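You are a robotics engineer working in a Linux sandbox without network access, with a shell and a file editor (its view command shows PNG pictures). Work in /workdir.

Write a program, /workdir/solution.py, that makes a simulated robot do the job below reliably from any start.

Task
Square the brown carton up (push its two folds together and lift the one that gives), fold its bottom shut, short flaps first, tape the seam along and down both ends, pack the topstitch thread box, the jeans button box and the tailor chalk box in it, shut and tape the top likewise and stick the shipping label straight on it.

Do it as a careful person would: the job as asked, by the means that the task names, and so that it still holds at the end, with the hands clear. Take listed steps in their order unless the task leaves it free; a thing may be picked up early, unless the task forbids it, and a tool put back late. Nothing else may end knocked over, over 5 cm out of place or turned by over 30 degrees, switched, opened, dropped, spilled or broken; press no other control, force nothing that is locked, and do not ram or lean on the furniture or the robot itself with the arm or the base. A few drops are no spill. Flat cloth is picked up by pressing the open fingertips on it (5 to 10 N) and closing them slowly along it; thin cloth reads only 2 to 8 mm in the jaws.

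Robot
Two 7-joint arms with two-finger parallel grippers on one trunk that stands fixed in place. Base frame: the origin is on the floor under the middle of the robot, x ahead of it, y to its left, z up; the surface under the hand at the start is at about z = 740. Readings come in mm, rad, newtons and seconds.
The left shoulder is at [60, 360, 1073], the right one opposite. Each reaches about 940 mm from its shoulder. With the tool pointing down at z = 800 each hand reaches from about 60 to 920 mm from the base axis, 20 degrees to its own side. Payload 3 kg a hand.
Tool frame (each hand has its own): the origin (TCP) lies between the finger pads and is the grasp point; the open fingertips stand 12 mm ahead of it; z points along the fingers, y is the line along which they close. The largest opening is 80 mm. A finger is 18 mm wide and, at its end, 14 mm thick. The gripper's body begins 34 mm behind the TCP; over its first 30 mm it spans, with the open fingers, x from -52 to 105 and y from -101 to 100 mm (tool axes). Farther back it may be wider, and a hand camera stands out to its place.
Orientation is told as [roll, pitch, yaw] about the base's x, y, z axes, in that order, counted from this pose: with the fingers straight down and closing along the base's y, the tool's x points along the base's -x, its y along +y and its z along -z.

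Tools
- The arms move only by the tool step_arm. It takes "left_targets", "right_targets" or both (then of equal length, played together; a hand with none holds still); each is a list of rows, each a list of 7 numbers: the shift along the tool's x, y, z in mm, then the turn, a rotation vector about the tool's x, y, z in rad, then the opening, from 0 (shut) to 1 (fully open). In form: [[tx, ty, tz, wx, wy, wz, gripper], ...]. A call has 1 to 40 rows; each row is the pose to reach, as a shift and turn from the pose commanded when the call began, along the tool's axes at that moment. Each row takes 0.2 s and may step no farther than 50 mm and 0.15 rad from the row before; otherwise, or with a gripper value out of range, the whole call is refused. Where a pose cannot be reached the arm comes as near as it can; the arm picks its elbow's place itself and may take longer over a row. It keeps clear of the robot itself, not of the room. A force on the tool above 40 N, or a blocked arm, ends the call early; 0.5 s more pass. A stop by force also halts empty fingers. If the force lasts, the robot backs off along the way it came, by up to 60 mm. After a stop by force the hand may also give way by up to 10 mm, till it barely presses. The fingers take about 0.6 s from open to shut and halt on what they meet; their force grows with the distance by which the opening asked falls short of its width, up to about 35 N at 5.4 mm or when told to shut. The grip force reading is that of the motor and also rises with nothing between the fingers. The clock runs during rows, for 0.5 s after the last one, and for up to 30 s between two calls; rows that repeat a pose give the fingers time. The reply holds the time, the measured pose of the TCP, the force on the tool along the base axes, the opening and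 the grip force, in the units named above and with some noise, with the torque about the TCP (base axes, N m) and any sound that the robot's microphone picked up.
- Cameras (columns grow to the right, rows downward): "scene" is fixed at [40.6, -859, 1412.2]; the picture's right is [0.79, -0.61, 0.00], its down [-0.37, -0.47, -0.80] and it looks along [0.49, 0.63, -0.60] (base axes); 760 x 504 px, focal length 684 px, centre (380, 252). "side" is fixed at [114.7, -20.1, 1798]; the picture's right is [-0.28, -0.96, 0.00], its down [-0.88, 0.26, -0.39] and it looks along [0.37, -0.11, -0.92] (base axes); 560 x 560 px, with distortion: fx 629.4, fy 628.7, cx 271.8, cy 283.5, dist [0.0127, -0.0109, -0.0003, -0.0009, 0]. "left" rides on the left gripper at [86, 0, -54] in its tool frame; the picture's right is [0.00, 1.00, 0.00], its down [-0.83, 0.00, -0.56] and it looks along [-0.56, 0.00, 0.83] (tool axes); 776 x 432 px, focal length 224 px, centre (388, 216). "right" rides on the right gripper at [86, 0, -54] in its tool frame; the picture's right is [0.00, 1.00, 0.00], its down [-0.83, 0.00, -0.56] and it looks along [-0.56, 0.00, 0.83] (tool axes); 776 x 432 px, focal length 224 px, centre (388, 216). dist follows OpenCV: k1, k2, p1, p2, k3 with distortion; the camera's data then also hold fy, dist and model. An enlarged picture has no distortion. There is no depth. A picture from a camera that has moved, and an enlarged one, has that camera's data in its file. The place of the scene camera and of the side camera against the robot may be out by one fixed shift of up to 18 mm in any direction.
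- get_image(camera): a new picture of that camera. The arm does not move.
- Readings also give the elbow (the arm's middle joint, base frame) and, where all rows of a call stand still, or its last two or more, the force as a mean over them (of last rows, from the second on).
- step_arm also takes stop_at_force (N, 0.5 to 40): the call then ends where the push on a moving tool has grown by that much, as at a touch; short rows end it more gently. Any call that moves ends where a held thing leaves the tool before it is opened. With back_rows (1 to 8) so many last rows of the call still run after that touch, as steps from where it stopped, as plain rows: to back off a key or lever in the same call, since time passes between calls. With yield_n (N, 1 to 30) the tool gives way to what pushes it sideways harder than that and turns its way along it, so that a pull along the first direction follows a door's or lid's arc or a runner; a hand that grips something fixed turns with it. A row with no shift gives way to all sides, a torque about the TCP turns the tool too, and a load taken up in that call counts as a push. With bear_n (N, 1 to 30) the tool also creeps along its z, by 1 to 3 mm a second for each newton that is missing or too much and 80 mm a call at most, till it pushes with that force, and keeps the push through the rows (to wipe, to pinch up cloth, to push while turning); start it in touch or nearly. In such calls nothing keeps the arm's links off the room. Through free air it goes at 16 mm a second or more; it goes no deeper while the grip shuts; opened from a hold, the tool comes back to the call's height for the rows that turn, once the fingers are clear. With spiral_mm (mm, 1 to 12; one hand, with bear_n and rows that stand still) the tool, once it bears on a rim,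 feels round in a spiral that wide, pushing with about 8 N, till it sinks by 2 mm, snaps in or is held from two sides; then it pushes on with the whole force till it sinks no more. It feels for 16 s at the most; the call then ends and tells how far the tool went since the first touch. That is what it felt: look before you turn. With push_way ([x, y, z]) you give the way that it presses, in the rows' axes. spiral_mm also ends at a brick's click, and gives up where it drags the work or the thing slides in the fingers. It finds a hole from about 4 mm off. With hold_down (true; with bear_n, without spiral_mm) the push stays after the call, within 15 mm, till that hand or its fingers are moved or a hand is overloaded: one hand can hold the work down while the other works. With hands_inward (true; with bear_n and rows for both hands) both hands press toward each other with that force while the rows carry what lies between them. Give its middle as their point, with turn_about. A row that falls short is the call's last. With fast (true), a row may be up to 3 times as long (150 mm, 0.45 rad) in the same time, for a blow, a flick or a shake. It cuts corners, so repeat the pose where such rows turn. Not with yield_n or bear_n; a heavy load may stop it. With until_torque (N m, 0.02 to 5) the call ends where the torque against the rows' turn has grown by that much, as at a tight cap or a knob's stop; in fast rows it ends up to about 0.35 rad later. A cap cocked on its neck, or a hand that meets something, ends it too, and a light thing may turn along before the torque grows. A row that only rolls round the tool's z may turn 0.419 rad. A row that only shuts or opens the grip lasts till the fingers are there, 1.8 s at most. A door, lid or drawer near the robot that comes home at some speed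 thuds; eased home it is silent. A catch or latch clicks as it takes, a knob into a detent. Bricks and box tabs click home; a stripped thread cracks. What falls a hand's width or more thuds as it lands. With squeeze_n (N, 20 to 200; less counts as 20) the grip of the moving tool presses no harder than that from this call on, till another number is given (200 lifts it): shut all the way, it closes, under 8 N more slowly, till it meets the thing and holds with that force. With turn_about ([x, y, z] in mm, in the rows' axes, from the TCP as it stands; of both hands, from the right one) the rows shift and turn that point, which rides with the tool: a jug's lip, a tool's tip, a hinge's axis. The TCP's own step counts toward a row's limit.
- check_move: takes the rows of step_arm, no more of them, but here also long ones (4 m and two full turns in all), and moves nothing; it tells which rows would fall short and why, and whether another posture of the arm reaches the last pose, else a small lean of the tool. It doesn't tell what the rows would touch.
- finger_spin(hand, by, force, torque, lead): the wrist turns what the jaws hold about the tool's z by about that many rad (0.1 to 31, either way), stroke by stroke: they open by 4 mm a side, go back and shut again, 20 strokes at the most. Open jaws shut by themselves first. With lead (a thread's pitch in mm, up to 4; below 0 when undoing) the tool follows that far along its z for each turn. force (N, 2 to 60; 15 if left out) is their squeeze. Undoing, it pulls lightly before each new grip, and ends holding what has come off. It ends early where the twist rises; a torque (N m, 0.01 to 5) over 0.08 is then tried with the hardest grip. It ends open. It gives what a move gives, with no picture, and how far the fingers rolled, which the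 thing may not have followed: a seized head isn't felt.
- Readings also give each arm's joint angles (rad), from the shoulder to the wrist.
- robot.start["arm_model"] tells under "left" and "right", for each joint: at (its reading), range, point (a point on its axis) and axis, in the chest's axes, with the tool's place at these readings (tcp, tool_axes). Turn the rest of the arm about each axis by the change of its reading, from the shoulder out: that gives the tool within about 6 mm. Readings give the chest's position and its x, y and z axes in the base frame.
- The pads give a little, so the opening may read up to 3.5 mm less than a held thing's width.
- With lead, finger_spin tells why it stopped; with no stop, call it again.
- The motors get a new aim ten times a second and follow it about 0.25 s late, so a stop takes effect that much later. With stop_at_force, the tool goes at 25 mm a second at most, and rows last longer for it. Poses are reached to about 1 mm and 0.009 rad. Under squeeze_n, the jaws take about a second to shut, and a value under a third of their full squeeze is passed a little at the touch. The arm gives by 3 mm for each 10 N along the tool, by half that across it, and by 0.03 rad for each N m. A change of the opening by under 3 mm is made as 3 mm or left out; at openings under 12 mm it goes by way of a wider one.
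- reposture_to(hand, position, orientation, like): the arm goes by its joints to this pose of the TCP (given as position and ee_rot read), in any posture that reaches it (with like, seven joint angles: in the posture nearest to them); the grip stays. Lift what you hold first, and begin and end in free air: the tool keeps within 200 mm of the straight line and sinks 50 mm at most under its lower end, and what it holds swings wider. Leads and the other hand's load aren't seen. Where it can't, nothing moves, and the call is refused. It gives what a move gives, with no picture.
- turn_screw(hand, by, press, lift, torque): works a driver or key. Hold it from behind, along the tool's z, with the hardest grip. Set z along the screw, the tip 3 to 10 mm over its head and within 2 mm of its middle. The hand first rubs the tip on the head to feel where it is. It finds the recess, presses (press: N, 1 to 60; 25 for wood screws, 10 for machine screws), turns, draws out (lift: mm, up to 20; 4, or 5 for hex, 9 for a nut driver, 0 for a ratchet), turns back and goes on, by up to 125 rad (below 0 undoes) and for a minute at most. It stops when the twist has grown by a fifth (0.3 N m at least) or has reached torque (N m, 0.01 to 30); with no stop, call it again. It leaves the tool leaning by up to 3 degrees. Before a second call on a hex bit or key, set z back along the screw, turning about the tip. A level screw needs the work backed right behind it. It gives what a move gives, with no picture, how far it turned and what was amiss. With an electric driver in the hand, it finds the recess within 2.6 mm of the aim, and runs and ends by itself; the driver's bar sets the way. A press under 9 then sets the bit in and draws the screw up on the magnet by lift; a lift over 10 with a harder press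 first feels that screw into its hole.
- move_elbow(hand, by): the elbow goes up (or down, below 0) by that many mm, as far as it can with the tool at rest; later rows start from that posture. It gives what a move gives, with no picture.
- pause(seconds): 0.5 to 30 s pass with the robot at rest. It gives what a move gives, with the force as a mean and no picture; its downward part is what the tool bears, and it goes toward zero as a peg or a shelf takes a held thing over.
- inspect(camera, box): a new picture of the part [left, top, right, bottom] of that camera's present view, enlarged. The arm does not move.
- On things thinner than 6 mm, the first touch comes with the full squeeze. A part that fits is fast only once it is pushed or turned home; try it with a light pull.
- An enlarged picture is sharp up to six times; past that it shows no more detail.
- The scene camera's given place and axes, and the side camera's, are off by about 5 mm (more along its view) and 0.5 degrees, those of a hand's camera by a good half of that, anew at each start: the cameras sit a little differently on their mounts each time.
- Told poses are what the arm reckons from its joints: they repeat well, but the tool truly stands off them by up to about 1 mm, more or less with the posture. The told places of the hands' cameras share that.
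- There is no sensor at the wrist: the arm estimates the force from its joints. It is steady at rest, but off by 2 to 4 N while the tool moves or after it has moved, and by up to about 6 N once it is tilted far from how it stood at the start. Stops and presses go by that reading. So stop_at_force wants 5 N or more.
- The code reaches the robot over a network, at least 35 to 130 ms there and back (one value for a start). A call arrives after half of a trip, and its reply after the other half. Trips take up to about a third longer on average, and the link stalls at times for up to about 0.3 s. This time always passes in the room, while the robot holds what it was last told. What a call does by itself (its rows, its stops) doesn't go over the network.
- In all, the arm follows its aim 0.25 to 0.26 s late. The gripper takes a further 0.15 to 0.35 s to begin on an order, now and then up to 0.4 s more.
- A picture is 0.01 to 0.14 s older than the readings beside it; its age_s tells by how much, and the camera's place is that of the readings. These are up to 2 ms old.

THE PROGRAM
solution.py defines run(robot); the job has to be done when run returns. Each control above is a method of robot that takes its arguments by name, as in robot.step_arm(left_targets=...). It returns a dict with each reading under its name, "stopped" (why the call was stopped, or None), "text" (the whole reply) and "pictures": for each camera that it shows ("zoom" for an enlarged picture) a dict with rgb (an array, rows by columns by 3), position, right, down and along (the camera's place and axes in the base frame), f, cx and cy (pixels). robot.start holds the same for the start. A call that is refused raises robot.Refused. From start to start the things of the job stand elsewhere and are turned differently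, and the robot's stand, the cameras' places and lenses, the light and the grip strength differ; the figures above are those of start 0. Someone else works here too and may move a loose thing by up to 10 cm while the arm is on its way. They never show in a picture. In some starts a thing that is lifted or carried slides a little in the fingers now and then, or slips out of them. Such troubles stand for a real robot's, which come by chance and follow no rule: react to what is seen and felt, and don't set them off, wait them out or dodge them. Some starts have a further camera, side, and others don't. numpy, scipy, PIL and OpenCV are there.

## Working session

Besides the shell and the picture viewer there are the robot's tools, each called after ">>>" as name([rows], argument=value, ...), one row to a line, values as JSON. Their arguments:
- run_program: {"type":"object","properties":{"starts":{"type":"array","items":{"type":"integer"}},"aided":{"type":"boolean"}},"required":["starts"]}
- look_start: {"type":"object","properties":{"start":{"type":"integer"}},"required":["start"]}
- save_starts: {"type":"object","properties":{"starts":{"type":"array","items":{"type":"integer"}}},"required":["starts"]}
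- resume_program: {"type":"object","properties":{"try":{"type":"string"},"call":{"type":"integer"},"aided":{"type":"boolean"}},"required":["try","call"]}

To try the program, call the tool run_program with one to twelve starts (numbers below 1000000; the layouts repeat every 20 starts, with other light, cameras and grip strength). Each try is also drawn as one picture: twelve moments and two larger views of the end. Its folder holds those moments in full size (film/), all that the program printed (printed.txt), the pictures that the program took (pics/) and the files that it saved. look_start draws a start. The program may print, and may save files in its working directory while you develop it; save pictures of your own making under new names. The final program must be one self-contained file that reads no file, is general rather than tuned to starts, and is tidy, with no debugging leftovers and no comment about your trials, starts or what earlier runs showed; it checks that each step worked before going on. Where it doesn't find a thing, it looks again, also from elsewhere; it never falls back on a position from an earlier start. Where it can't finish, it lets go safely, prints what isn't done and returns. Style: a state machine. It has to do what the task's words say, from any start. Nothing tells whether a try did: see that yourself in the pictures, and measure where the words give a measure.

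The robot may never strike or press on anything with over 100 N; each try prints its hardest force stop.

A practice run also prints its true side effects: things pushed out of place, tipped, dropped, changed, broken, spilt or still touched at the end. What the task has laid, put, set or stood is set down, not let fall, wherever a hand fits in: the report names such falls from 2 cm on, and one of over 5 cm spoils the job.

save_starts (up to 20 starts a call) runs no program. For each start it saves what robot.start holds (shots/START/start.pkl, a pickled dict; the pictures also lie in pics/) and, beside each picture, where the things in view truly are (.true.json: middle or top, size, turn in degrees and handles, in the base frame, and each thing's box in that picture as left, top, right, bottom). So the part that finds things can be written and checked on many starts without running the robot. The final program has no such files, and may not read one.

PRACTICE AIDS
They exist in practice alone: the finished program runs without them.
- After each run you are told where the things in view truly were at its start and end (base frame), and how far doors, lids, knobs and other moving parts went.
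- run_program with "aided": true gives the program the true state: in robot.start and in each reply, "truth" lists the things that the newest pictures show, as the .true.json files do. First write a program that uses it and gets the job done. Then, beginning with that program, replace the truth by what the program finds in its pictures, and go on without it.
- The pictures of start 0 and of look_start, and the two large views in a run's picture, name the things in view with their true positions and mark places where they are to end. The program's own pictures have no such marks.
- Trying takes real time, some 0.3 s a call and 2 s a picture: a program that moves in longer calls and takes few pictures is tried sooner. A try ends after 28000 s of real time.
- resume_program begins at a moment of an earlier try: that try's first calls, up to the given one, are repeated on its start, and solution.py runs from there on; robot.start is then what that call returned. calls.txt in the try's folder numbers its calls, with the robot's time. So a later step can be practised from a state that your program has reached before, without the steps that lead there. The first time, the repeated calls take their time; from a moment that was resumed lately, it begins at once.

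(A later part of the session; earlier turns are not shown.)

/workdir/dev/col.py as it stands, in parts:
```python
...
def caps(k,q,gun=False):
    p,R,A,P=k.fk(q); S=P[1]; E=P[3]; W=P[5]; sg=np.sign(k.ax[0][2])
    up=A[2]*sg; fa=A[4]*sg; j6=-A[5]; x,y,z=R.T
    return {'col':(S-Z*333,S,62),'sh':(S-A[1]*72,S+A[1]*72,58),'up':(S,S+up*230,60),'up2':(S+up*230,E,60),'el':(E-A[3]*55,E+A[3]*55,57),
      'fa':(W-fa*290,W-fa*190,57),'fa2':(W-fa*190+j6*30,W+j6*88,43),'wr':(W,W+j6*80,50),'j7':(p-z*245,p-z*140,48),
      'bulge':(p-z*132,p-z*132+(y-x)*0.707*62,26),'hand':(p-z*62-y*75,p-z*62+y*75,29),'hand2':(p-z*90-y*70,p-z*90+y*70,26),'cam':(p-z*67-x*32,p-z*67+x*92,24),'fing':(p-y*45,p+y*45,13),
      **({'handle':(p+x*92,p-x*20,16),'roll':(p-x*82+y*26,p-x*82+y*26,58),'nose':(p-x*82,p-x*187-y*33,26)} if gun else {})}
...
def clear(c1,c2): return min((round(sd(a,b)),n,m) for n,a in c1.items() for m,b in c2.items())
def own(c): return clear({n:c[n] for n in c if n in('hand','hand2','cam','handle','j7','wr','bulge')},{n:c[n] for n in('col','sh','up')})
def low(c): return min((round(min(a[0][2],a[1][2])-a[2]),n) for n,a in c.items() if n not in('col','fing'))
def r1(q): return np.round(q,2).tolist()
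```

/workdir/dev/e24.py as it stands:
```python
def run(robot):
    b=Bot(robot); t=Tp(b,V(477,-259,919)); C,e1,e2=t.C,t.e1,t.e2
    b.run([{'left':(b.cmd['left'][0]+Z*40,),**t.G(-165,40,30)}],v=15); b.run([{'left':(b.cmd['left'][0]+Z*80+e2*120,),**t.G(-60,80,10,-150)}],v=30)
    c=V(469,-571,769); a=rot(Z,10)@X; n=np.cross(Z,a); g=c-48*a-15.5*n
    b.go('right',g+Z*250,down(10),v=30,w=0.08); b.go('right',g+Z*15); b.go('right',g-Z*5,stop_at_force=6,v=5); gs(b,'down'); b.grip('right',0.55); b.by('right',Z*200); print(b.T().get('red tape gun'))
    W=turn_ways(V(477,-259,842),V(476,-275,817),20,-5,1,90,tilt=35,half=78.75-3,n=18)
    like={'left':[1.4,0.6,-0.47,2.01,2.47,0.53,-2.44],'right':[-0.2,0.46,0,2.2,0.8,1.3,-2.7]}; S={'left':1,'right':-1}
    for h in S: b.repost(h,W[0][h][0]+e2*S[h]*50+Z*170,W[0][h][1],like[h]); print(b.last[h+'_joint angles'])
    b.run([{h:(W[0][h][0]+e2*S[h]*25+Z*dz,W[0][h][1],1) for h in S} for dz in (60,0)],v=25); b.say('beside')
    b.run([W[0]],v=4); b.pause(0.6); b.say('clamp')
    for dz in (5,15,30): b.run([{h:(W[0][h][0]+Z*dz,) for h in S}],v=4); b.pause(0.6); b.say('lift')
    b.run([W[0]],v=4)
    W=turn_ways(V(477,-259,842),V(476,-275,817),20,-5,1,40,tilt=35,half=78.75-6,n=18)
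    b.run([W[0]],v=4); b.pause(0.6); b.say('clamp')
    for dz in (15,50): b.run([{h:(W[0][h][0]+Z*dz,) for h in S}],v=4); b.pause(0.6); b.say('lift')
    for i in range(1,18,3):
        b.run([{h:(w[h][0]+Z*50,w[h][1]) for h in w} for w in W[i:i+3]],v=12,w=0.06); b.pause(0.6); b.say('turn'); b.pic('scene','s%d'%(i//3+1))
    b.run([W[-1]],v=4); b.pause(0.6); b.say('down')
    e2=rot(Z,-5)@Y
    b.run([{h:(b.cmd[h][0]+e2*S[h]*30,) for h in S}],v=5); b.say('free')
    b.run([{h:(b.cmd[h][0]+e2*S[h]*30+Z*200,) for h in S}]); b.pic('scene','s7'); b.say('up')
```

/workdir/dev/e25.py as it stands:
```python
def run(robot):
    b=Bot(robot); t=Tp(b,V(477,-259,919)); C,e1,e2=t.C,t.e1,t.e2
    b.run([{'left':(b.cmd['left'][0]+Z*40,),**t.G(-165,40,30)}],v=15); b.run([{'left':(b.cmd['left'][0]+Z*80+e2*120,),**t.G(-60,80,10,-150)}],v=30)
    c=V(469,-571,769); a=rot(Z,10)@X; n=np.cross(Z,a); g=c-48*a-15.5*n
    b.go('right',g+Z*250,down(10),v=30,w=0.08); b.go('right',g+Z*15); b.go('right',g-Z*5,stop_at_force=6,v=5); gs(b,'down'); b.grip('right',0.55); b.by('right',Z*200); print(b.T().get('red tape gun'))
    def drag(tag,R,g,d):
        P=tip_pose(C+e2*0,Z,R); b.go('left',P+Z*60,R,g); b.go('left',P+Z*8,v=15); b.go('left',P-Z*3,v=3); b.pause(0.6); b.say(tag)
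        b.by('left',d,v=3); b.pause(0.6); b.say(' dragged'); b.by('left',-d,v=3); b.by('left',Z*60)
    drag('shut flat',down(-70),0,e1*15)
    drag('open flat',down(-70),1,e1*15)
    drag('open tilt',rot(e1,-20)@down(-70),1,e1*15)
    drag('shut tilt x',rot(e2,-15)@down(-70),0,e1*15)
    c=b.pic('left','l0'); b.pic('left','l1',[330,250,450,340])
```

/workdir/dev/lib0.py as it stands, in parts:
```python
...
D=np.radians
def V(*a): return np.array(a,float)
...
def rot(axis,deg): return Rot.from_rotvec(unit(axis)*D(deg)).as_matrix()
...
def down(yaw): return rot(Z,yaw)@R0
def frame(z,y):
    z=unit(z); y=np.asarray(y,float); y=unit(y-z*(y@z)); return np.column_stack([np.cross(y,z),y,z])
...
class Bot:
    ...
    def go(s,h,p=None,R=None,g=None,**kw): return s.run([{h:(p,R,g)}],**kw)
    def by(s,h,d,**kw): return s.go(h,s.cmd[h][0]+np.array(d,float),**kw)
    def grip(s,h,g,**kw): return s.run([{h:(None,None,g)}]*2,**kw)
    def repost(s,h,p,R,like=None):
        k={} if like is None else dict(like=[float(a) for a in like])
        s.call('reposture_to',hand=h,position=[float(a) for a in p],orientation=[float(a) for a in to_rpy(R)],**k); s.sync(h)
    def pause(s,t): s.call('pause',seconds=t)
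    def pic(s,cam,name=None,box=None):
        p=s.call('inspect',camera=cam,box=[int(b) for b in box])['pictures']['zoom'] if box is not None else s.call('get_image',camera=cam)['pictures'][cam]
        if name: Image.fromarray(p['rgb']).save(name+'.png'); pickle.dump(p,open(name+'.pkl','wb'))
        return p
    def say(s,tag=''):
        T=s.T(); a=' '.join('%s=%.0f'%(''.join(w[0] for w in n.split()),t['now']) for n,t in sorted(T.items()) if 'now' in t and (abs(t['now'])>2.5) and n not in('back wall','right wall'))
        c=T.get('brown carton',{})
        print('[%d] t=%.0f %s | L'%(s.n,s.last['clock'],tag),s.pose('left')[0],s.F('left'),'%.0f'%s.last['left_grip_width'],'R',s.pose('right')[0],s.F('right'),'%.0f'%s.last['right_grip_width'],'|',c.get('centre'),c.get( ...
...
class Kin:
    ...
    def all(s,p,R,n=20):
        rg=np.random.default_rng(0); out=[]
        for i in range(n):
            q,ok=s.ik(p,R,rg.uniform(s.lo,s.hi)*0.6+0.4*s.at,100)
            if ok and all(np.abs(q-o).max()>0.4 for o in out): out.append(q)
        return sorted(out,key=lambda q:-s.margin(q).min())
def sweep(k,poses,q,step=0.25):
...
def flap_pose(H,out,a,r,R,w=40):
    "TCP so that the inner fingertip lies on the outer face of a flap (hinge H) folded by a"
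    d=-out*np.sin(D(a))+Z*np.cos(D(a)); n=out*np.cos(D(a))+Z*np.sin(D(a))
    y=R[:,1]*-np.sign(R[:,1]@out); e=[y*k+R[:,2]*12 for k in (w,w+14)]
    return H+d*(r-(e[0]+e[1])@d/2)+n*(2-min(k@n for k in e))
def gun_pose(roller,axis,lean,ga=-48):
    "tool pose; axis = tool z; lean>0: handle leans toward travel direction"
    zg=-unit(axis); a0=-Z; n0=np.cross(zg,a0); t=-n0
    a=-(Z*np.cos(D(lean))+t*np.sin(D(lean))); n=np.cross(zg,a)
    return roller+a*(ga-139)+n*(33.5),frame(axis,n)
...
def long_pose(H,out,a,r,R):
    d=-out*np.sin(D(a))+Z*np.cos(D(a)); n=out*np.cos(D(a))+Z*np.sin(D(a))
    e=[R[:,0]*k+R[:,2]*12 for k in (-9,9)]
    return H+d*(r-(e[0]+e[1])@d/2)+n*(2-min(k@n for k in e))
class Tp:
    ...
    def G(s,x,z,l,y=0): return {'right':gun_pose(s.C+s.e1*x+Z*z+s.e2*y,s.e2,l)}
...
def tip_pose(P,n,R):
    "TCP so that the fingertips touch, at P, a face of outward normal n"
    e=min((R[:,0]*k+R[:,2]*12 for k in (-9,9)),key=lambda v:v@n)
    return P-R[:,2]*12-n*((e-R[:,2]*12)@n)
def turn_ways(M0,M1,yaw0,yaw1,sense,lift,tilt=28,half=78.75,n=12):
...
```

>>> resume_program(try="035_start7", call=224, aided=true)

```text
start 7: the program ran to its end; ended at 459 s after 41 calls; force stops 0; side effects: none; picture: runs/038_start7/film.png
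truly, at the start (base frame, mm): brown carton middle [485.0, -200.0, 742.0], turned -90.0 degrees; topstitch thread box middle [515.0, 164.0, 757.0], turned 78.0 degrees; brown carton inside top [440.0, -200.0, 818.0], turned -90.0 degrees; jeans button box middle [348.0, -5.0, 755.0], turned -48.0 degrees; tailor chalk box middle [327.0, 236.0, 752.0], turned 91.0 degrees; shipping label middle [595.0, 80.0, 815.0], turned -90.0 degrees; label feeder middle [621.0, 80.0, 777.0], turned -90.0 degrees; brown carton back top flap middle [574.0, -350.0, 751.0], turned to 0.0 degrees (shut 90.0, open 0.0); brown carton front top flap middle [574.0, -200.0, 742.0], turned to 0.0 degrees (shut 90.0, open 0.0); brown carton left top flap middle [570.0, -165.0, 748.0], turned to 0.0 degrees (shut 90.0, open 0.0); brown carton back wall middle [485.0, -350.0, 751.0], turned to 178.0 degrees (shut 90.0, open 0.0); carton leaflet middle [814.0, -250.0, 873.0], turned -90.0 degrees; brown carton right top flap middle [570.0, -385.0, 744.0], turned to -0.0 degrees (shut 90.0, open 0.0); brown carton left wall middle [485.0, -165.0, 748.0], turned to 2.0 degrees (shut 90.0, open 0.0); brown carton right wall middle [485.0, -385.0, 744.0], turned to 2.0 degrees (shut 90.0, open 0.0); brown carton back bottom flap middle [396.0, -350.0, 751.0], turned to 0.0 degrees (shut 90.0, open 0.0)
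truly, at the end (base frame, mm): brown carton middle [508.0, -330.0, 866.0], turned 20.0 degrees; topstitch thread box middle [515.0, 164.0, 757.0], turned 78.0 degrees; brown carton inside top [482.0, -258.0, 911.0], turned 20.0 degrees; jeans button box middle [348.0, -5.0, 755.0], turned -48.0 degrees; tailor chalk box middle [327.0, 236.0, 752.0], turned 91.0 degrees; shipping label middle [595.0, 88.0, 815.0], turned -93.0 degrees; brown carton front bottom flap middle [495.0, -294.0, 917.0], turned to 90.6 degrees (shut 90.0, open 0.0); brown carton back bottom flap middle [474.0, -219.0, 917.0], turned to 90.6 degrees (shut 90.0, open 0.0); brown carton left bottom flap middle [415.0, -284.0, 906.0], turned to 100.7 degrees (shut 90.0, open 0.0); brown carton right bottom flap middle [554.0, -230.0, 907.0], turned to 99.9 degrees (shut 90.0, open 0.0); brown carton back wall middle [461.0, -183.0, 866.0], turned to 92.5 degrees (shut 90.0, open 0.0); brown carton left wall middle [380.0, -295.0, 866.0], turned to 87.5 degrees (shut 90.0, open 0.0); brown carton right wall middle [590.0, -218.0, 866.0], turned to 87.5 degrees (shut 90.0, open 0.0); brown carton front top flap middle [508.0, -330.0, 778.0], turned to 0.2 degrees (shut 90.0, open 0.0); brown carton back top flap middle [461.0, -184.0, 778.0], turned to 0.2 degrees (shut 90.0, open 0.0); red tape gun middle [471.0, -569.0, 769.0], turned 10.0 degrees
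truly, parts that move: brown carton back top flap turns from 90 (shut) to 0 (open) degrees: 0 at the start, -2.1 to 0.3 on the way, 0.2 at the end; brown carton front top flap turns from 90 (shut) to 0 (open) degrees: 0 at the start, 0 to 0.2 on the way, 0.2 at the end; brown carton left top flap turns from 90 (shut) to 0 (open) degrees: 0 at the start, 0 to 0 on the way, 0 at the end; brown carton back wall turns from 90 (shut) to 0 (open) degrees: 178 at the start, 92.5 to 178 on the way, 92.5 at the end; brown carton right top flap turns from 90 (shut) to 0 (open) degrees: -0 at the start, -0 to -0 on the way, -0 at the end; brown carton left wall turns from 90 (shut) to 0 (open) degrees: 2 at the start, 2 to 87.5 on the way, 87.5 at the end; brown carton right wall turns from 90 (shut) to 0 (open) degrees: 2 at the start, 2 to 87.5 on the way, 87.5 at the end; brown carton back bottom flap turns from 90 (shut) to 0 (open) degrees: 0 at the start, 0 to 90.6 on the way, 90.6 at the end
  [5] ["stopped in row 4 (right hand): the force on the tool changed by as much as was asked; the commanded pose now lies on the row's line, as far along as t"]
[5] down roller [ 615.6 -594.6  771.2] F [ 1.2  0.9 -2.8] [-0.22, 0.38, -0.16] 22.0 [-48.2  17.2   1.1] [45.2  0.3  0. ]
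{'name': 'red tape gun', 'centre': [471.0, -569.0, 769.0], 'size': [307.0, 125.0, 58.0], 'yaw': 10.0, 'tilt': 0, 'foot_top_z': [740.0, 798.0], 'handles': [[382.0, -603.0, 769.0]]}
  [8] left off by 12 mm 0.01 rad
[11] t=420 shut flat | L [ 476.7 -261.1  930.6] [-0.5  0.5 23. ] 0 R [ 426.7 -592.7  969.8] [ 0.6 -0.  -0.1] 44 | [502.0, -335.0, 866.0] 20.0 90 bbf=90 fbf=90 lbf=101 lw=88 rbf=100
[13] t=422  dragged | L [ 487.3 -258.4  930.3] [-8.9 -1.8 24.1] 0 R [ 426.5 -592.7  969.8] [ 0.4 -0.4 -0.3] 44 | [513.0, -332.0, 866.0] 20.0 90 bbf=90 fbf=91 lbf=101 lw=88 rbf=100
  [15] left off by 12 mm 0.01 rad
[19] t=431 open flat | L [ 476.9 -261.5  930.4] [-1.3  1.  22.9] 80 R [ 426.5 -592.8  969.8] [ 0.9 -0.6 -0.2] 44 | [505.0, -334.0, 866.0] 20.0 90 bbf=91 fbf=91 lbf=101 lw=88 rbf=100
[21] t=434  dragged | L [ 486.7 -258.7  930.5] [-9.6 -0.4 23.5] 80 R [ 426.4 -592.9  969.8] [ 0.2 -0.6 -0.4] 44 | [514.0, -332.0, 866.0] 20.0 90 bbf=91 fbf=91 lbf=101 lw=88 rbf=100
  [23] left off by 12 mm 0.01 rad
[27] t=442 open tilt | L [ 475.9 -256.2  932.5] [-2.8  2.2 24.6] 80 R [ 426.5 -592.8  969.8] [ 0.1 -1.2 -0.7] 44 | [507.0, -333.0, 866.0] 20.0 90 bbf=91 fbf=91 lbf=101 lw=88 rbf=100
[29] t=444  dragged | L [ 487.1 -252.9  932.5] [-7.5 -0.3 24.7] 80 R [ 426.4 -592.9  969.8] [ 0.1 -1.2 -0.6] 44 | [517.0, -330.0, 866.0] 20.0 90 bbf=91 fbf=91 lbf=101 lw=88 rbf=100
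[35] t=453 shut tilt x | L [ 473.6 -262.7  932. ] [-0.6 -0.  25.9] 0 R [ 426.5 -592.8  969.8] [ 0.3 -0.8 -0.1] 44 | [508.0, -333.0, 866.0] 20.0 90 bbf=91 fbf=91 lbf=101 lw=88 rbf=100
[37] t=456  dragged | L [ 484.1 -259.7  932. ] [-7.6 -2.8 27. ] 0 R [ 426.4 -592.8  969.8] [ 0.  -1.3 -0.4] 44 | [518.0, -330.0, 866.0] 20.0 90 bbf=91 fbf=91 lbf=101 lw=88 rbf=100
```

```bash
cd /workdir; python3 - <<'E'
s=open('dev/e24.py').read()
i=s.index("    W=turn_ways")
s=s[:i]+'''    S={'left':1,'right':-1}
    def cl(z,tilt,half,yaw=20):
        e2=rot(Z,yaw)@Y; w={}
        for h,s in S.items():
            R=frame(-s*e2,np.cross(-s*e2,Z))@rot(Y,-tilt); w[h]=(tip_pose(V(477,-259,z)+s*e2*half,s*e2,R),R,1)
        return w
    like={'left':[1.4,0.6,-0.47,2.01,2.47,0.53,0.7],'right':[-0.2,0.46,0,2.2,0.8,1.3,0.4]}
    w=cl(1000,35,130)
    for h in S: b.repost(h,*w[h][:2],like[h]); print(b.last[h+'_joint angles'])
    for z,tilt in ((805,35),(860,35),(860,15)):
        b.run([cl(z,tilt,100)],v=25,w=0.06); b.run([cl(z,tilt,74)],v=4); b.pause(0.6); b.say('clamp %d %d'%(z,tilt))
        b.run([cl(z+25,tilt,74)],v=6); b.say('lift'); b.pause(2); b.say('wait'); b.run([cl(z,tilt,74),cl(z,tilt,100)],v=6)
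'''
open('dev/e25.py','w').write(s)
E
dev/mk e25.py
```

```text
(no output)
```

>>> resume_program(try="035_start7", call=224, aided=true)

```text
start 7: the program ran to its end; ended at 457 s after 27 calls; force stops 0; side effects: none; picture: runs/039_start7/film.png
truly, at the start (base frame, mm): brown carton middle [485.0, -200.0, 742.0], turned -90.0 degrees; topstitch thread box middle [515.0, 164.0, 757.0], turned 78.0 degrees; brown carton inside top [440.0, -200.0, 818.0], turned -90.0 degrees; jeans button box middle [348.0, -5.0, 755.0], turned -48.0 degrees; tailor chalk box middle [327.0, 236.0, 752.0], turned 91.0 degrees; shipping label middle [595.0, 80.0, 815.0], turned -90.0 degrees; label feeder middle [621.0, 80.0, 777.0], turned -90.0 degrees; brown carton back top flap middle [574.0, -350.0, 751.0], turned to 0.0 degrees (shut 90.0, open 0.0); brown carton front top flap middle [574.0, -200.0, 742.0], turned to 0.0 degrees (shut 90.0, open 0.0); brown carton left top flap middle [570.0, -165.0, 748.0], turned to 0.0 degrees (shut 90.0, open 0.0); brown carton back wall middle [485.0, -350.0, 751.0], turned to 178.0 degrees (shut 90.0, open 0.0); carton leaflet middle [814.0, -250.0, 873.0], turned -90.0 degrees; brown carton right top flap middle [570.0, -385.0, 744.0], turned to -0.0 degrees (shut 90.0, open 0.0); brown carton left wall middle [485.0, -165.0, 748.0], turned to 2.0 degrees (shut 90.0, open 0.0); brown carton right wall middle [485.0, -385.0, 744.0], turned to 2.0 degrees (shut 90.0, open 0.0); brown carton back bottom flap middle [396.0, -350.0, 751.0], turned to 0.0 degrees (shut 90.0, open 0.0)
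truly, at the end (base frame, mm): brown carton middle [501.0, -331.0, 866.0], turned 20.0 degrees; topstitch thread box middle [515.0, 164.0, 757.0], turned 78.0 degrees; brown carton inside top [474.0, -259.0, 911.0], turned 20.0 degrees; jeans button box middle [348.0, -5.0, 755.0], turned -48.0 degrees; tailor chalk box middle [327.0, 236.0, 752.0], turned 91.0 degrees; shipping label middle [595.0, 88.0, 815.0], turned -93.0 degrees; brown carton back wall middle [454.0, -185.0, 866.0], turned to 92.5 degrees (shut 90.0, open 0.0); brown carton back bottom flap middle [467.0, -221.0, 917.0], turned to 90.4 degrees (shut 90.0, open 0.0); brown carton front top flap middle [501.0, -331.0, 778.0], turned to 0.7 degrees (shut 90.0, open 0.0); brown carton front bottom flap middle [488.0, -295.0, 917.0], turned to 90.5 degrees (shut 90.0, open 0.0); brown carton back top flap middle [454.0, -185.0, 778.0], turned to 1.0 degrees (shut 90.0, open 0.0); brown carton left bottom flap middle [408.0, -285.0, 906.0], turned to 100.7 degrees (shut 90.0, open 0.0); brown carton right bottom flap middle [546.0, -231.0, 907.0], turned to 99.5 degrees (shut 90.0, open 0.0); brown carton left wall middle [372.0, -296.0, 866.0], turned to 87.5 degrees (shut 90.0, open 0.0); brown carton right wall middle [582.0, -219.0, 866.0], turned to 87.5 degrees (shut 90.0, open 0.0); brown carton left top flap middle [372.0, -296.0, 782.0], turned to 0.0 degrees (shut 90.0, open 0.0)
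truly, parts that move: brown carton back top flap turns from 90 (shut) to 0 (open) degrees: 0 at the start, -0.4 to 1 on the way, 1 at the end; brown carton front top flap turns from 90 (shut) to 0 (open) degrees: 0 at the start, 0 to 0.7 on the way, 0.7 at the end; brown carton left top flap turns from 90 (shut) to 0 (open) degrees: 0 at the start, 0 to 0 on the way, 0 at the end; brown carton back wall turns from 90 (shut) to 0 (open) degrees: 178 at the start, 92.5 to 178 on the way, 92.5 at the end; brown carton right top flap turns from 90 (shut) to 0 (open) degrees: -0 at the start, -0 to -0 on the way, -0 at the end; brown carton left wall turns from 90 (shut) to 0 (open) degrees: 2 at the start, 2 to 87.5 on the way, 87.5 at the end; brown carton right wall turns from 90 (shut) to 0 (open) degrees: 2 at the start, 2 to 87.5 on the way, 87.5 at the end; brown carton back bottom flap turns from 90 (shut) to 0 (open) degrees: 0 at the start, 0 to 90.5 on the way, 90.4 at the end
  [5] ["stopped in row 4 (right hand): the force on the tool changed by as much as was asked; the commanded pose now lies on the row's line, as far along as t"]
[5] down roller [ 615.6 -594.2  771.3] F [ 0.5  0.2 -2.7] [-0.22, 0.36, -0.16] 22.0 [-48.3  17.8   1. ] [45.3 -0.1  0. ]
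{'name': 'red tape gun', 'centre': [470.0, -569.0, 769.0], 'size': [307.0, 125.0, 58.0], 'yaw': 10.0, 'tilt': 0, 'foot_top_z': [740.0, 798.0], 'handles': [[381.0, -602.0, 769.0]]}
[1.634, 0.155, -0.681, 2.222, 2.108, 0.318, 0.935]
[-0.478, 0.204, 0.127, 2.059, 0.653, 1.6, 0.637]
[12] t=427 clamp 805 35 | L [ 445.8 -170.6  810.7] [-6.8 10.7  0.8] 79 R [ 508.5 -347.   812. ] [ 4.4 -7.4 -3.3] 80 | [500.0, -332.0, 866.0] 20.0 90 bbf=90 fbf=90 lbf=101 lw=88 rbf=100
[13] t=428 lift | L [ 445.8 -171.2  835.3] [-6.7 10.8 -2.2] 80 R [ 508.1 -345.9  837.3] [ 3.8 -7.2 -3.3] 80 | [499.0, -331.0, 888.0] 20.0 91 bbf=90 fbf=90 lbf=101 lw=88 rbf=100
[14] t=431 wait | L [ 445.9 -171.1  835.3] [-6.7 10.7 -2.4] 80 R [ 508.2 -345.9  837.3] [ 3.9 -7.2 -3.3] 80 | [499.0, -331.0, 888.0] 20.0 91 bbf=90 fbf=90 lbf=101 lw=88 rbf=100
[18] t=438 clamp 860 35 | L [ 446.3 -170.7  866.1] [-4.9 11.7 -0.1] 79 R [ 508.7 -347.   867.6] [ 3.3 -8.8 -3.1] 80 | [501.0, -332.0, 866.0] 20.0 90 bbf=90 fbf=90 lbf=101 lw=88 rbf=100
[19] t=440 lift | L [ 446.3 -170.6  890.7] [-4.8 12.1 -1.5] 79 R [ 508.6 -347.1  893.1] [ 3.2 -8.  -3.6] 80 | [501.0, -332.0, 866.0] 20.0 90 bbf=90 fbf=90 lbf=101 lw=88 rbf=100
[20] t=443 wait | L [ 446.5 -170.5  891. ] [-5.3 12.5 -1.6] 79 R [ 508.6 -347.2  893.1] [ 3.2 -8.1 -3.5] 80 | [501.0, -332.0, 866.0] 20.0 90 bbf=90 fbf=90 lbf=101 lw=88 rbf=100
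[24] t=450 clamp 860 15 | L [ 446.1 -171.9  863. ] [-7.3 11.1  1.6] 80 R [ 508.2 -346.5  863.3] [ 3.7 -9.1 -3.3] 80 | [501.0, -332.0, 867.0] 20.0 90 bbf=90 fbf=90 lbf=101 lw=88 rbf=100
[25] t=452 lift | L [ 446.3 -171.9  886.5] [-5.  10.  -3.2] 80 R [ 508.1 -346.4  887.7] [ 3.6 -7.7 -3.4] 80 | [501.0, -332.0, 891.0] 20.0 90 bbf=90 fbf=90 lbf=101 lw=88 rbf=100
[26] t=455 wait | L [ 446.4 -171.8  886.5] [-5.2 10.2 -3.2] 80 R [ 508.4 -346.3  888. ] [ 3.5 -8.  -3.5] 80 | [501.0, -332.0, 891.0] 20.0 91 bbf=90 fbf=90 lbf=101 lw=88 rbf=100
```

```bash
cd /workdir
cat > dev/ik4.py <<'E'
exec(open('/workdir/dev/col.py').read())
for yaw in (20,15,10):
 for C in (V(476,-259,842),V(490,-295,842)):
  for tilt in (18,24):
    W=turn_ways(C,V(470,-300,817),yaw,-5,1,90,tilt=tilt); h='left'; out=[]
    for q in K[h].all(*W[0][h],n=16)[:5]:
        ok2,m2,Q2=sweep(K[h],[w[h] for w in W],q)
        if ok2: out.append((m2,r1(Q2[0]),min(low(caps(K[h],q)) for q in Q2)))
    print(yaw,C,tilt,max(out) if out else None)
E
python3 dev/ik4.py | sed 's/np.float64//g;s/np.int64//g'
```

```text
20 [ 476. -259.  842.] 18 (((0.16), (5)), [0.96, 0.57, -0.08, 2.1, 2.7, 0.83, -2.9], (755, 'cam'))
20 [ 476. -259.  842.] 24 (((0.2), (5)), [1.11, 0.56, -0.2, 2.07, 2.66, 0.71, -2.78], (766, 'cam'))
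20 [ 490. -295.  842.] 18 (((0.16), (5)), [0.95, 0.64, -0.04, 1.96, 2.7, 0.76, -2.89], (755, 'cam'))
20 [ 490. -295.  842.] 24 (((0.21), (5)), [1.13, 0.64, -0.21, 1.93, 2.65, 0.65, -2.73], (766, 'cam'))
15 [ 476. -259.  842.] 18 (((0.32), (5)), [0.88, 0.58, -0.03, 2.08, 2.54, 0.85, -2.85], (755, 'cam'))
15 [ 476. -259.  842.] 24 (((0.37), (5)), [0.89, 0.56, -0.02, 2.05, 2.49, 0.7, -2.79], (766, 'cam'))
15 [ 490. -295.  842.] 18 (((0.32), (5)), [0.86, 0.65, 0.03, 1.94, 2.54, 0.77, -2.84], (755, 'cam'))
15 [ 490. -295.  842.] 24 (((0.38), (5)), [0.89, 0.64, 0.01, 1.91, 2.48, 0.63, -2.76], (766, 'cam'))
10 [ 476. -259.  842.] 18 (((0.47), (5)), [0.81, 0.59, 0.01, 2.06, 2.39, 0.86, -2.8], (755, 'cam'))
10 [ 476. -259.  842.] 24 (((0.53), (5)), [0.82, 0.58, 0.03, 2.03, 2.33, 0.72, -2.74], (766, 'cam'))
10 [ 490. -295.  842.] 18 (((0.48), (5)), [0.79, 0.67, 0.07, 1.92, 2.38, 0.79, -2.78], (755, 'cam'))
10 [ 490. -295.  842.] 24 (((0.54), (5)), [0.79, 0.66, 0.09, 1.88, 2.31, 0.64, -2.71], (766, 'cam'))
```

```bash
cd /workdir; cat >> dev/lib0.py <<'E'
def flare_pose(H,out,a,r,R):
    d=-out*np.sin(D(a))+Z*np.cos(D(a)); n=-(out*np.cos(D(a))+Z*np.sin(D(a)))
    e=[R[:,0]*k+R[:,2]*12 for k in (-9,9)]
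    return H+d*(r-(e[0]+e[1])@d/2)+n*(2-min(k@n for k in e))
E
cat > dev/e26.py <<'E'
def run(robot):
    b=Bot(robot); t=Tp(b,V(477,-259,919)); C,e1,e2=t.C,t.e1,t.e2
    b.run([{'left':(b.cmd['left'][0]+Z*40,),**t.G(-165,40,30)}],v=15); b.run([{'left':(b.cmd['left'][0]+Z*80+e2*120,),**t.G(-60,80,10,-150)}],v=30)
    c=V(469,-651,769); a=rot(Z,10)@X; n=np.cross(Z,a); g=c-48*a-15.5*n
    b.go('right',g+Z*250,down(10),v=30,w=0.08); b.go('right',g+Z*15); b.go('right',g-Z*5,stop_at_force=6,v=5); b.grip('right',0.55); b.by('right',Z*200)
    W=turn_ways(V(477,-259,842),V(470,-290,817),20,-5,1,70,tilt=24,half=78.75-5,n=18)
    like={'left':[1.11,0.56,-0.2,2.07,2.66,0.71,-2.78],'right':[-0.2,0.46,0,2.2,0.8,1.3,-2.7]}; S={'left':1,'right':-1}
    for h in S: b.repost(h,W[0][h][0]+e2*S[h]*50+Z*130,W[0][h][1],like[h]); print(b.last[h+'_joint angles'])
    b.run([{h:(W[0][h][0]+e2*S[h]*25+Z*dz,W[0][h][1],1) for h in S} for dz in (60,0)],v=25)
    b.run([W[0]],v=4); b.say('clamp'); b.run([{h:(W[0][h][0]+Z*20,) for h in S}],v=8); b.say('lift')
    for i in range(1,18,6):
        b.run([{h:(w[h][0]+Z*20,w[h][1]) for h in w} for w in W[i:i+6]],v=12,w=0.06); b.say('turn'); b.pic('scene','s%d'%(i//6+1))
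    b.run([{h:(W[-1][h][0]-Z*dz,) for h in S} for dz in (5,-1)],v=4); b.pause(0.6); b.say('down')
    e1=rot(Z,-5)@X; e2=np.cross(Z,e1)
    b.run([{h:(b.cmd[h][0]+e2*S[h]*30,) for h in S}],v=5); b.say('free')
    b.run([{h:(b.cmd[h][0]+e2*S[h]*30+Z*200,) for h in S}]); b.pic('scene','s4'); b.say('up')
    T=b.T(); print(T['brown carton'],T.get('back wall')); C=(np.array(T['brown carton']['centre'])+T['back wall']['centre'])/2; C[2]=842
    Rs={'left':rot(e1,-25)@down(-95),'right':rot(e1,25)@down(85)}
    def st(a,up=0): return {h:(flare_pose(C+e2*S[h]*77,e2*S[h],a,58,Rs[h])+Z*up,Rs[h],1) for h in Rs}
    b.run([{h:(st(0,150)[h][0]+e2*S[h]*70,Rs[h]) for h in S}],w=0.1); print(b.last['left_joint angles'],b.last['right_joint angles'])
    b.run([st(12,60),st(12)],v=15); b.say('in'); a=12
    for m in (-30,-75): b.run([st(x) for x in np.linspace(a,m,5)],v=6); b.pause(0.6); b.say('to %d'%m); a=m
    b.pic('scene','s5'); b.run([st(x) for x in np.linspace(a,-20,5)]+[st(-20,80)],v=12); b.say('back'); b.pic('scene','s6')
E
dev/mk e26.py
```

```text
(no output)
```

>>> resume_program(try="035_start7", call=224, aided=true)

```text
start 7: the program ran to its end; ended at 457 s after 25 calls; force stops 0; side effects: none; picture: runs/040_start7/film.png
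truly, at the start (base frame, mm): brown carton middle [485.0, -200.0, 742.0], turned -90.0 degrees; topstitch thread box middle [515.0, 164.0, 757.0], turned 78.0 degrees; brown carton inside top [440.0, -200.0, 818.0], turned -90.0 degrees; jeans button box middle [348.0, -5.0, 755.0], turned -48.0 degrees; tailor chalk box middle [327.0, 236.0, 752.0], turned 91.0 degrees; shipping label middle [595.0, 80.0, 815.0], turned -90.0 degrees; label feeder middle [621.0, 80.0, 777.0], turned -90.0 degrees; brown carton back top flap middle [574.0, -350.0, 751.0], turned to 0.0 degrees (shut 90.0, open 0.0); brown carton front top flap middle [574.0, -200.0, 742.0], turned to 0.0 degrees (shut 90.0, open 0.0); brown carton left top flap middle [570.0, -165.0, 748.0], turned to 0.0 degrees (shut 90.0, open 0.0); brown carton back wall middle [485.0, -350.0, 751.0], turned to 178.0 degrees (shut 90.0, open 0.0); carton leaflet middle [814.0, -250.0, 873.0], turned -90.0 degrees; brown carton right top flap middle [570.0, -385.0, 744.0], turned to -0.0 degrees (shut 90.0, open 0.0); brown carton left wall middle [485.0, -165.0, 748.0], turned to 2.0 degrees (shut 90.0, open 0.0); brown carton right wall middle [485.0, -385.0, 744.0], turned to 2.0 degrees (shut 90.0, open 0.0); brown carton back bottom flap middle [396.0, -350.0, 751.0], turned to 0.0 degrees (shut 90.0, open 0.0)
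truly, at the end (base frame, mm): brown carton middle [402.0, -361.0, 866.0], turned -5.0 degrees; topstitch thread box middle [515.0, 164.0, 757.0], turned 78.0 degrees; brown carton inside top [409.0, -284.0, 911.0], turned -5.0 degrees; jeans button box middle [348.0, -5.0, 755.0], turned -48.0 degrees; tailor chalk box middle [327.0, 236.0, 752.0], turned 91.0 degrees; shipping label middle [595.0, 88.0, 815.0], turned -93.0 degrees; brown carton front bottom flap middle [406.0, -323.0, 917.0], turned to 90.5 degrees (shut 90.0, open 0.0); brown carton back bottom flap middle [419.0, -246.0, 917.0], turned to 90.4 degrees (shut 90.0, open 0.0); brown carton back wall middle [423.0, -208.0, 866.0], turned to 92.5 degrees (shut 90.0, open 0.0); brown carton right bottom flap middle [486.0, -290.0, 907.0], turned to 99.3 degrees (shut 90.0, open 0.0); brown carton left bottom flap middle [338.0, -279.0, 906.0], turned to 100.4 degrees (shut 90.0, open 0.0); brown carton right wall middle [524.0, -295.0, 866.0], turned to 87.5 degrees (shut 90.0, open 0.0); brown carton left wall middle [301.0, -274.0, 866.0], turned to 87.5 degrees (shut 90.0, open 0.0); brown carton front top flap middle [402.0, -360.0, 778.0], turned to 1.2 degrees (shut 90.0, open 0.0); brown carton back top flap middle [423.0, -208.0, 778.0], turned to -0.3 degrees (shut 90.0, open 0.0); brown carton right top flap middle [524.0, -295.0, 782.0], turned to -0.0 degrees (shut 90.0, open 0.0)
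truly, parts that move: brown carton back top flap turns from 90 (shut) to 0 (open) degrees: 0 at the start, -0.6 to 0.1 on the way, -0.3 at the end; brown carton front top flap turns from 90 (shut) to 0 (open) degrees: 0 at the start, 0 to 1.2 on the way, 1.2 at the end; brown carton left top flap turns from 90 (shut) to 0 (open) degrees: 0 at the start, 0 to 0 on the way, 0 at the end; brown carton back wall turns from 90 (shut) to 0 (open) degrees: 178 at the start, 92.5 to 178 on the way, 92.5 at the end; brown carton right top flap turns from 90 (shut) to 0 (open) degrees: -0 at the start, -0 to -0 on the way, -0 at the end; brown carton left wall turns from 90 (shut) to 0 (open) degrees: 2 at the start, 2 to 87.5 on the way, 87.5 at the end; brown carton right wall turns from 90 (shut) to 0 (open) degrees: 2 at the start, 2 to 87.5 on the way, 87.5 at the end; brown carton back bottom flap turns from 90 (shut) to 0 (open) degrees: 0 at the start, 0 to 90.5 on the way, 90.4 at the end
  [5] ["stopped in row 4 (right hand): the force on the tool changed by as much as was asked; the commanded pose now lies on the row's line, as far along as t"]
[1.073, 0.183, -0.173, 2.246, 2.499, 0.515, -2.667]
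[-0.401, 0.344, 0.016, 2.014, 0.747, 1.716, -2.58]
[11] t=425 clamp | L [ 445.7 -171.4  845.2] [-4.6  9.9  0.8] 79 R [ 508.9 -346.9  847.2] [ 3.4 -7.7 -2.4] 80 | [499.0, -333.0, 866.0] 20.0 90 bbf=90 fbf=90 lbf=101 lw=88 rbf=100
[12] t=426 lift | L [ 445.8 -171.4  865.5] [-6.  11.4 -0.2] 79 R [ 508.7 -347.   866.9] [ 4.8 -7.3 -2.7] 80 | [499.0, -333.0, 866.0] 20.0 90 bbf=90 fbf=90 lbf=101 lw=88 rbf=100
[13] t=431 turn | L [ 459.7 -179.2  923.3] [-4.7  9.7 -1. ] 80 R [ 494.7 -358.8  924.4] [ 2.9 -3.8 -4.5] 80 | [475.0, -348.0, 885.0] 12.0 90 bbf=90 fbf=90 lbf=101 lw=88 rbf=100
[15] t=437 turn | L [ 466.1 -188.1  915. ] [-2.7 10.3  0.7] 80 R [ 474.7 -371.2  916.5] [ 0.3 -6.4 -4. ] 80 | [421.0, -359.0, 872.0] 3.0 90 bbf=90 fbf=90 lbf=100 lw=88 rbf=99
[17] t=442 turn | L [ 479.4 -197.3  840.5] [-0.2 10.4 -0.6] 79 R [ 462.4 -383.   841.8] [-0.1 -6.4 -1.9] 80 | [402.0, -361.0, 866.0] -5.0 90 bbf=90 fbf=90 lbf=100 lw=88 rbf=99
[20] t=446 down | L [ 479.2 -197.4  821.1] [-1.2 10.9 -1. ] 79 R [ 462.  -382.8  822.9] [-0.9 -7.  -3.2] 80 | [402.0, -361.0, 866.0] -5.0 90 bbf=90 fbf=90 lbf=100 lw=88 rbf=99
[21] t=448 free | L [ 480.4 -172.3  823. ] [-3.2  1.   0.8] 79 R [ 459.3 -408.3  823.1] [-1.   2.4 -2.2] 80 | [402.0, -361.0, 866.0] -5.0 90 bbf=90 fbf=90 lbf=100 lw=88 rbf=99
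[23] t=450 up | L [ 483.  -141.8 1021.7] [-0.2  1.  -2.6] 79 R [ 456.2 -438.4 1022.6] [-0.3  3.9 -3.4] 80 | [402.0, -361.0, 866.0] -5.0 90 bbf=90 fbf=90 lbf=100 lw=88 rbf=99
{'name': 'brown carton', 'centre': [402.0, -361.0, 866.0], 'size': [220.0, 101.0, 4.0], 'yaw': -5.0, 'tilt': 90, 'foot_top_z': [816.0, 917.0]} {'name': 'brown carton back wall', 'centre': [423.0, -208.0, 866.0], 'moves': 'turns', 'axis': [0.0, 0.0, 1.0], 'pivot': [532.0, -220.0, 866.0], 'now': 92.5, 'shut_open': [90.0, 0.0]}
  [24] ['right hand out of reach, approached as far as the arm can: row 18 (row 18: joint 7 at its end (1 is at the shoulder); short by 4.0 mm and 0.14 rad)']
[24] t=457 ABORT | L [ 450.2 -142.  1043.7] [-2.4  2.9  0. ] 79 R [ 426.4 -432.3 1040.8] [-1.5  1.5 -2.9] 80 | [402.0, -361.0, 866.0] -5.0 90 bbf=90 fbf=90 lbf=100 lw=88 rbf=99
[0.005, 0.518, 1.14, 1.785, 2.365, -0.403, 1.756] [-1.963, -1.367, 1.072, 2.691, 1.588, 2.262, 2.075]
aborted
```

```bash
cd /workdir; dev/mont -c 3 -w 500 's?' abort
```

```text
/workdir/runs/040_start7 5
```

View /workdir/v/a.png

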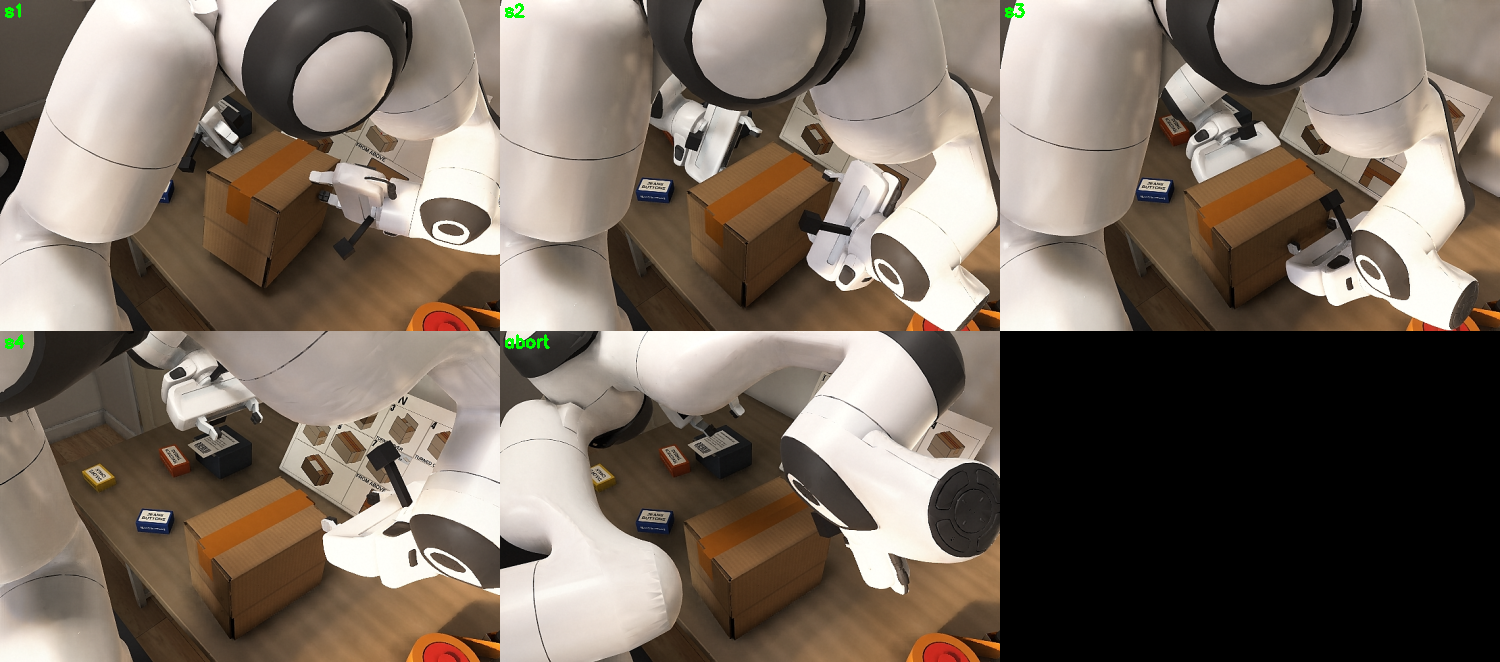

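```bash
cd /workdir
cat > dev/ik5.py <<'E'
exec(open('/workdir/dev/col.py').read())
import sys
S={'left':1,'right':-1}
def best(h,P,gun=False,n=8):
    k=K[h]; out=[]
    for q in k.all(*P[0],n=n)[:4]:
        if q[1]<-0.45 and abs(q[2])>1.5: continue
        ok,m,Q=sweep(k,P,q,0.35)
        if ok: out.append((float(m[0]),int(m[1]),Q))
    return max(out,key=lambda o:o[0]) if out else None
def two(name,W):
    r={h:best(h,[w[h] for w in W]) for h in S}
    if not all(r.values()): print('  ',name,'FAIL',[h for h in r if not r[h]]); return
    cl=min(clear(caps(K['left'],a),caps(K['right'],b)) for a,b in zip(r['left'][2],r['right'][2]))
    print('  ',name,[r[h][:2] for h in S],cl,min(own(caps(K[h],q)) for h in S for q in r[h][2]),[r1(r[h][2][0]) for h in S] if len(sys.argv)>3 else '')
for sg in eval(sys.argv[1]):
  for C in eval(sys.argv[2]):
    C=V(*C,0); e1=rot(Z,sg)@X; e2=np.cross(Z,e1); print(sg,C)
    for zt in (913,838):
        W=[]
        for a in (0,60,110,163):
            t=np.interp(a,[110,160],[30,8]); r=np.interp(a,[0,90,160],[55,48,36]); w={}
            for h,s in S.items():
                R=rot(e2,s*t)@down(sg-90); w[h]=(flap_pose(C+Z*zt+e1*s*111.5,e1*s,a,r,R),R)
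            W.append(w)
        two('short%d'%zt,W)
    Rs={'left':rot(e1,-32)@down(sg-90),'right':rot(e1,32)@down(sg+90)}
    two('long',[{h:(long_pose(C+Z*917+e2*s*77,e2*s,a,52,Rs[h]),Rs[h]) for h,s in S.items()} for a in (0,50,95)])
    for zt in (919,844):
        T=C+Z*zt; P=[gun_pose(T+e1*x+Z*z,e2,l) for x,z,l in((150,-40,-10),(127,13,-10),(80,13,-10),(-110,13,25),(-134,6,48),(-128,-45,48),(-150,-45,36))]
        r=best('right',P)
        H1=(T-e1*55+Z*12,down(sg)); Rl=rot(e1,-20)@down(sg-90); H2=(T+e1*10+e2*70+Z*14,Rl)
        l1=best('left',[H1]); l2=best('left',[H2])
        if r and l1 and l2: print('   tape',zt,r[:2],min(own(caps(K['right'],q,True)) for q in r[2]),l1[:2],min(clear(caps(K['left'],l1[2][0]),caps(K['right'],q,True)) for q in r[2][:3]),min(clear(caps(K['left'],l2[2][0]),caps(K['right'],q,True)) for q in r[2][3:]))
        else: print('   tape FAIL',bool(r),bool(l1),bool(l2))
    W=turn_ways(C+Z*890,C+Z*850,sg,sg,1,40,tilt=12,n=4); two('turn+',W)
    R=rot(e1,-15)@down(sg+90); r=best('left',[(C+Z*1000,R),(C+Z*780,R)]); print('   pack',r and r[:2])
E
time python3 dev/ik5.py "(35,45,55)" "((480,-270),)"
```

```text
35 [ 480. -270.    0.]
   short913 [(0.59, 4), (0.08, 6)] (92, 'hand', 'hand') (57, 'j7', 'sh') 
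   short838 [(0.56, 2), (0.21, 4)] (92, 'hand', 'hand') (24, 'j7', 'sh') 
   long [(0.82, 6), (0.71, 4)] (31, 'cam', 'cam') (226, 'wr', 'sh') 
   tape 919 (0.59, 4) (109, 'handle', 'col') (0.6, 7) (7, 'wr', 'el') (28, 'hand', 'roll')
   tape 844 (0.58, 4) (106, 'handle', 'col') (0.62, 7) (28, 'j7', 'el') (28, 'hand', 'roll')
   turn+ FAIL ['left']
   pack (0.72, 2)
45 [ 480. -270.    0.]
   short913 FAIL ['right']
   short838 [(0.75, 2), (0.0, 4)] (92, 'hand', 'hand') (21, 'wr', 'sh') 
   long [(0.92, 6), (0.77, 4)] (31, 'cam', 'cam') (268, 'wr', 'sh') 
   tape 919 (0.75, 6) (151, 'handle', 'up') (0.49, 7) (-13, 'wr', 'el') (28, 'hand', 'roll')
   tape 844 (0.75, 2) (156, 'handle', 'up') (0.49, 7) (6, 'j7', 'el') (28, 'hand', 'roll')
   turn+ [(0.0, 5), (0.84, 2)] (155, 'fing', 'fing') (292, 'j7', 'sh') 
   pack (0.76, 2)
55 [ 480. -270.    0.]
   short913 [(0.99, 2), (0.11, 4)] (92, 'hand', 'hand') (37, 'wr', 'sh') 
   short838 [(0.86, 2), (0.11, 4)] (92, 'hand', 'hand') (59, 'wr', 'sh') 
   long [(0.85, 6), (0.83, 4)] (31, 'cam', 'cam') (296, 'wr', 'sh') 
   tape 919 (0.68, 6) (189, 'handle', 'up') (0.34, 7) (-33, 'j7', 'fa') (28, 'hand', 'roll')
   tape 844 (0.72, 2) (199, 'handle', 'up') (0.34, 7) (-4, 'j7', 'fa') (28, 'hand', 'roll')
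   turn+ [(0.29, 5), (0.74, 2)] (138, 'wr', 'sh') (306, 'wr', 'sh') 
   pack (0.78, 2)
real	0m6.692s
user	0m6.645s
sys	0m0.091s
```

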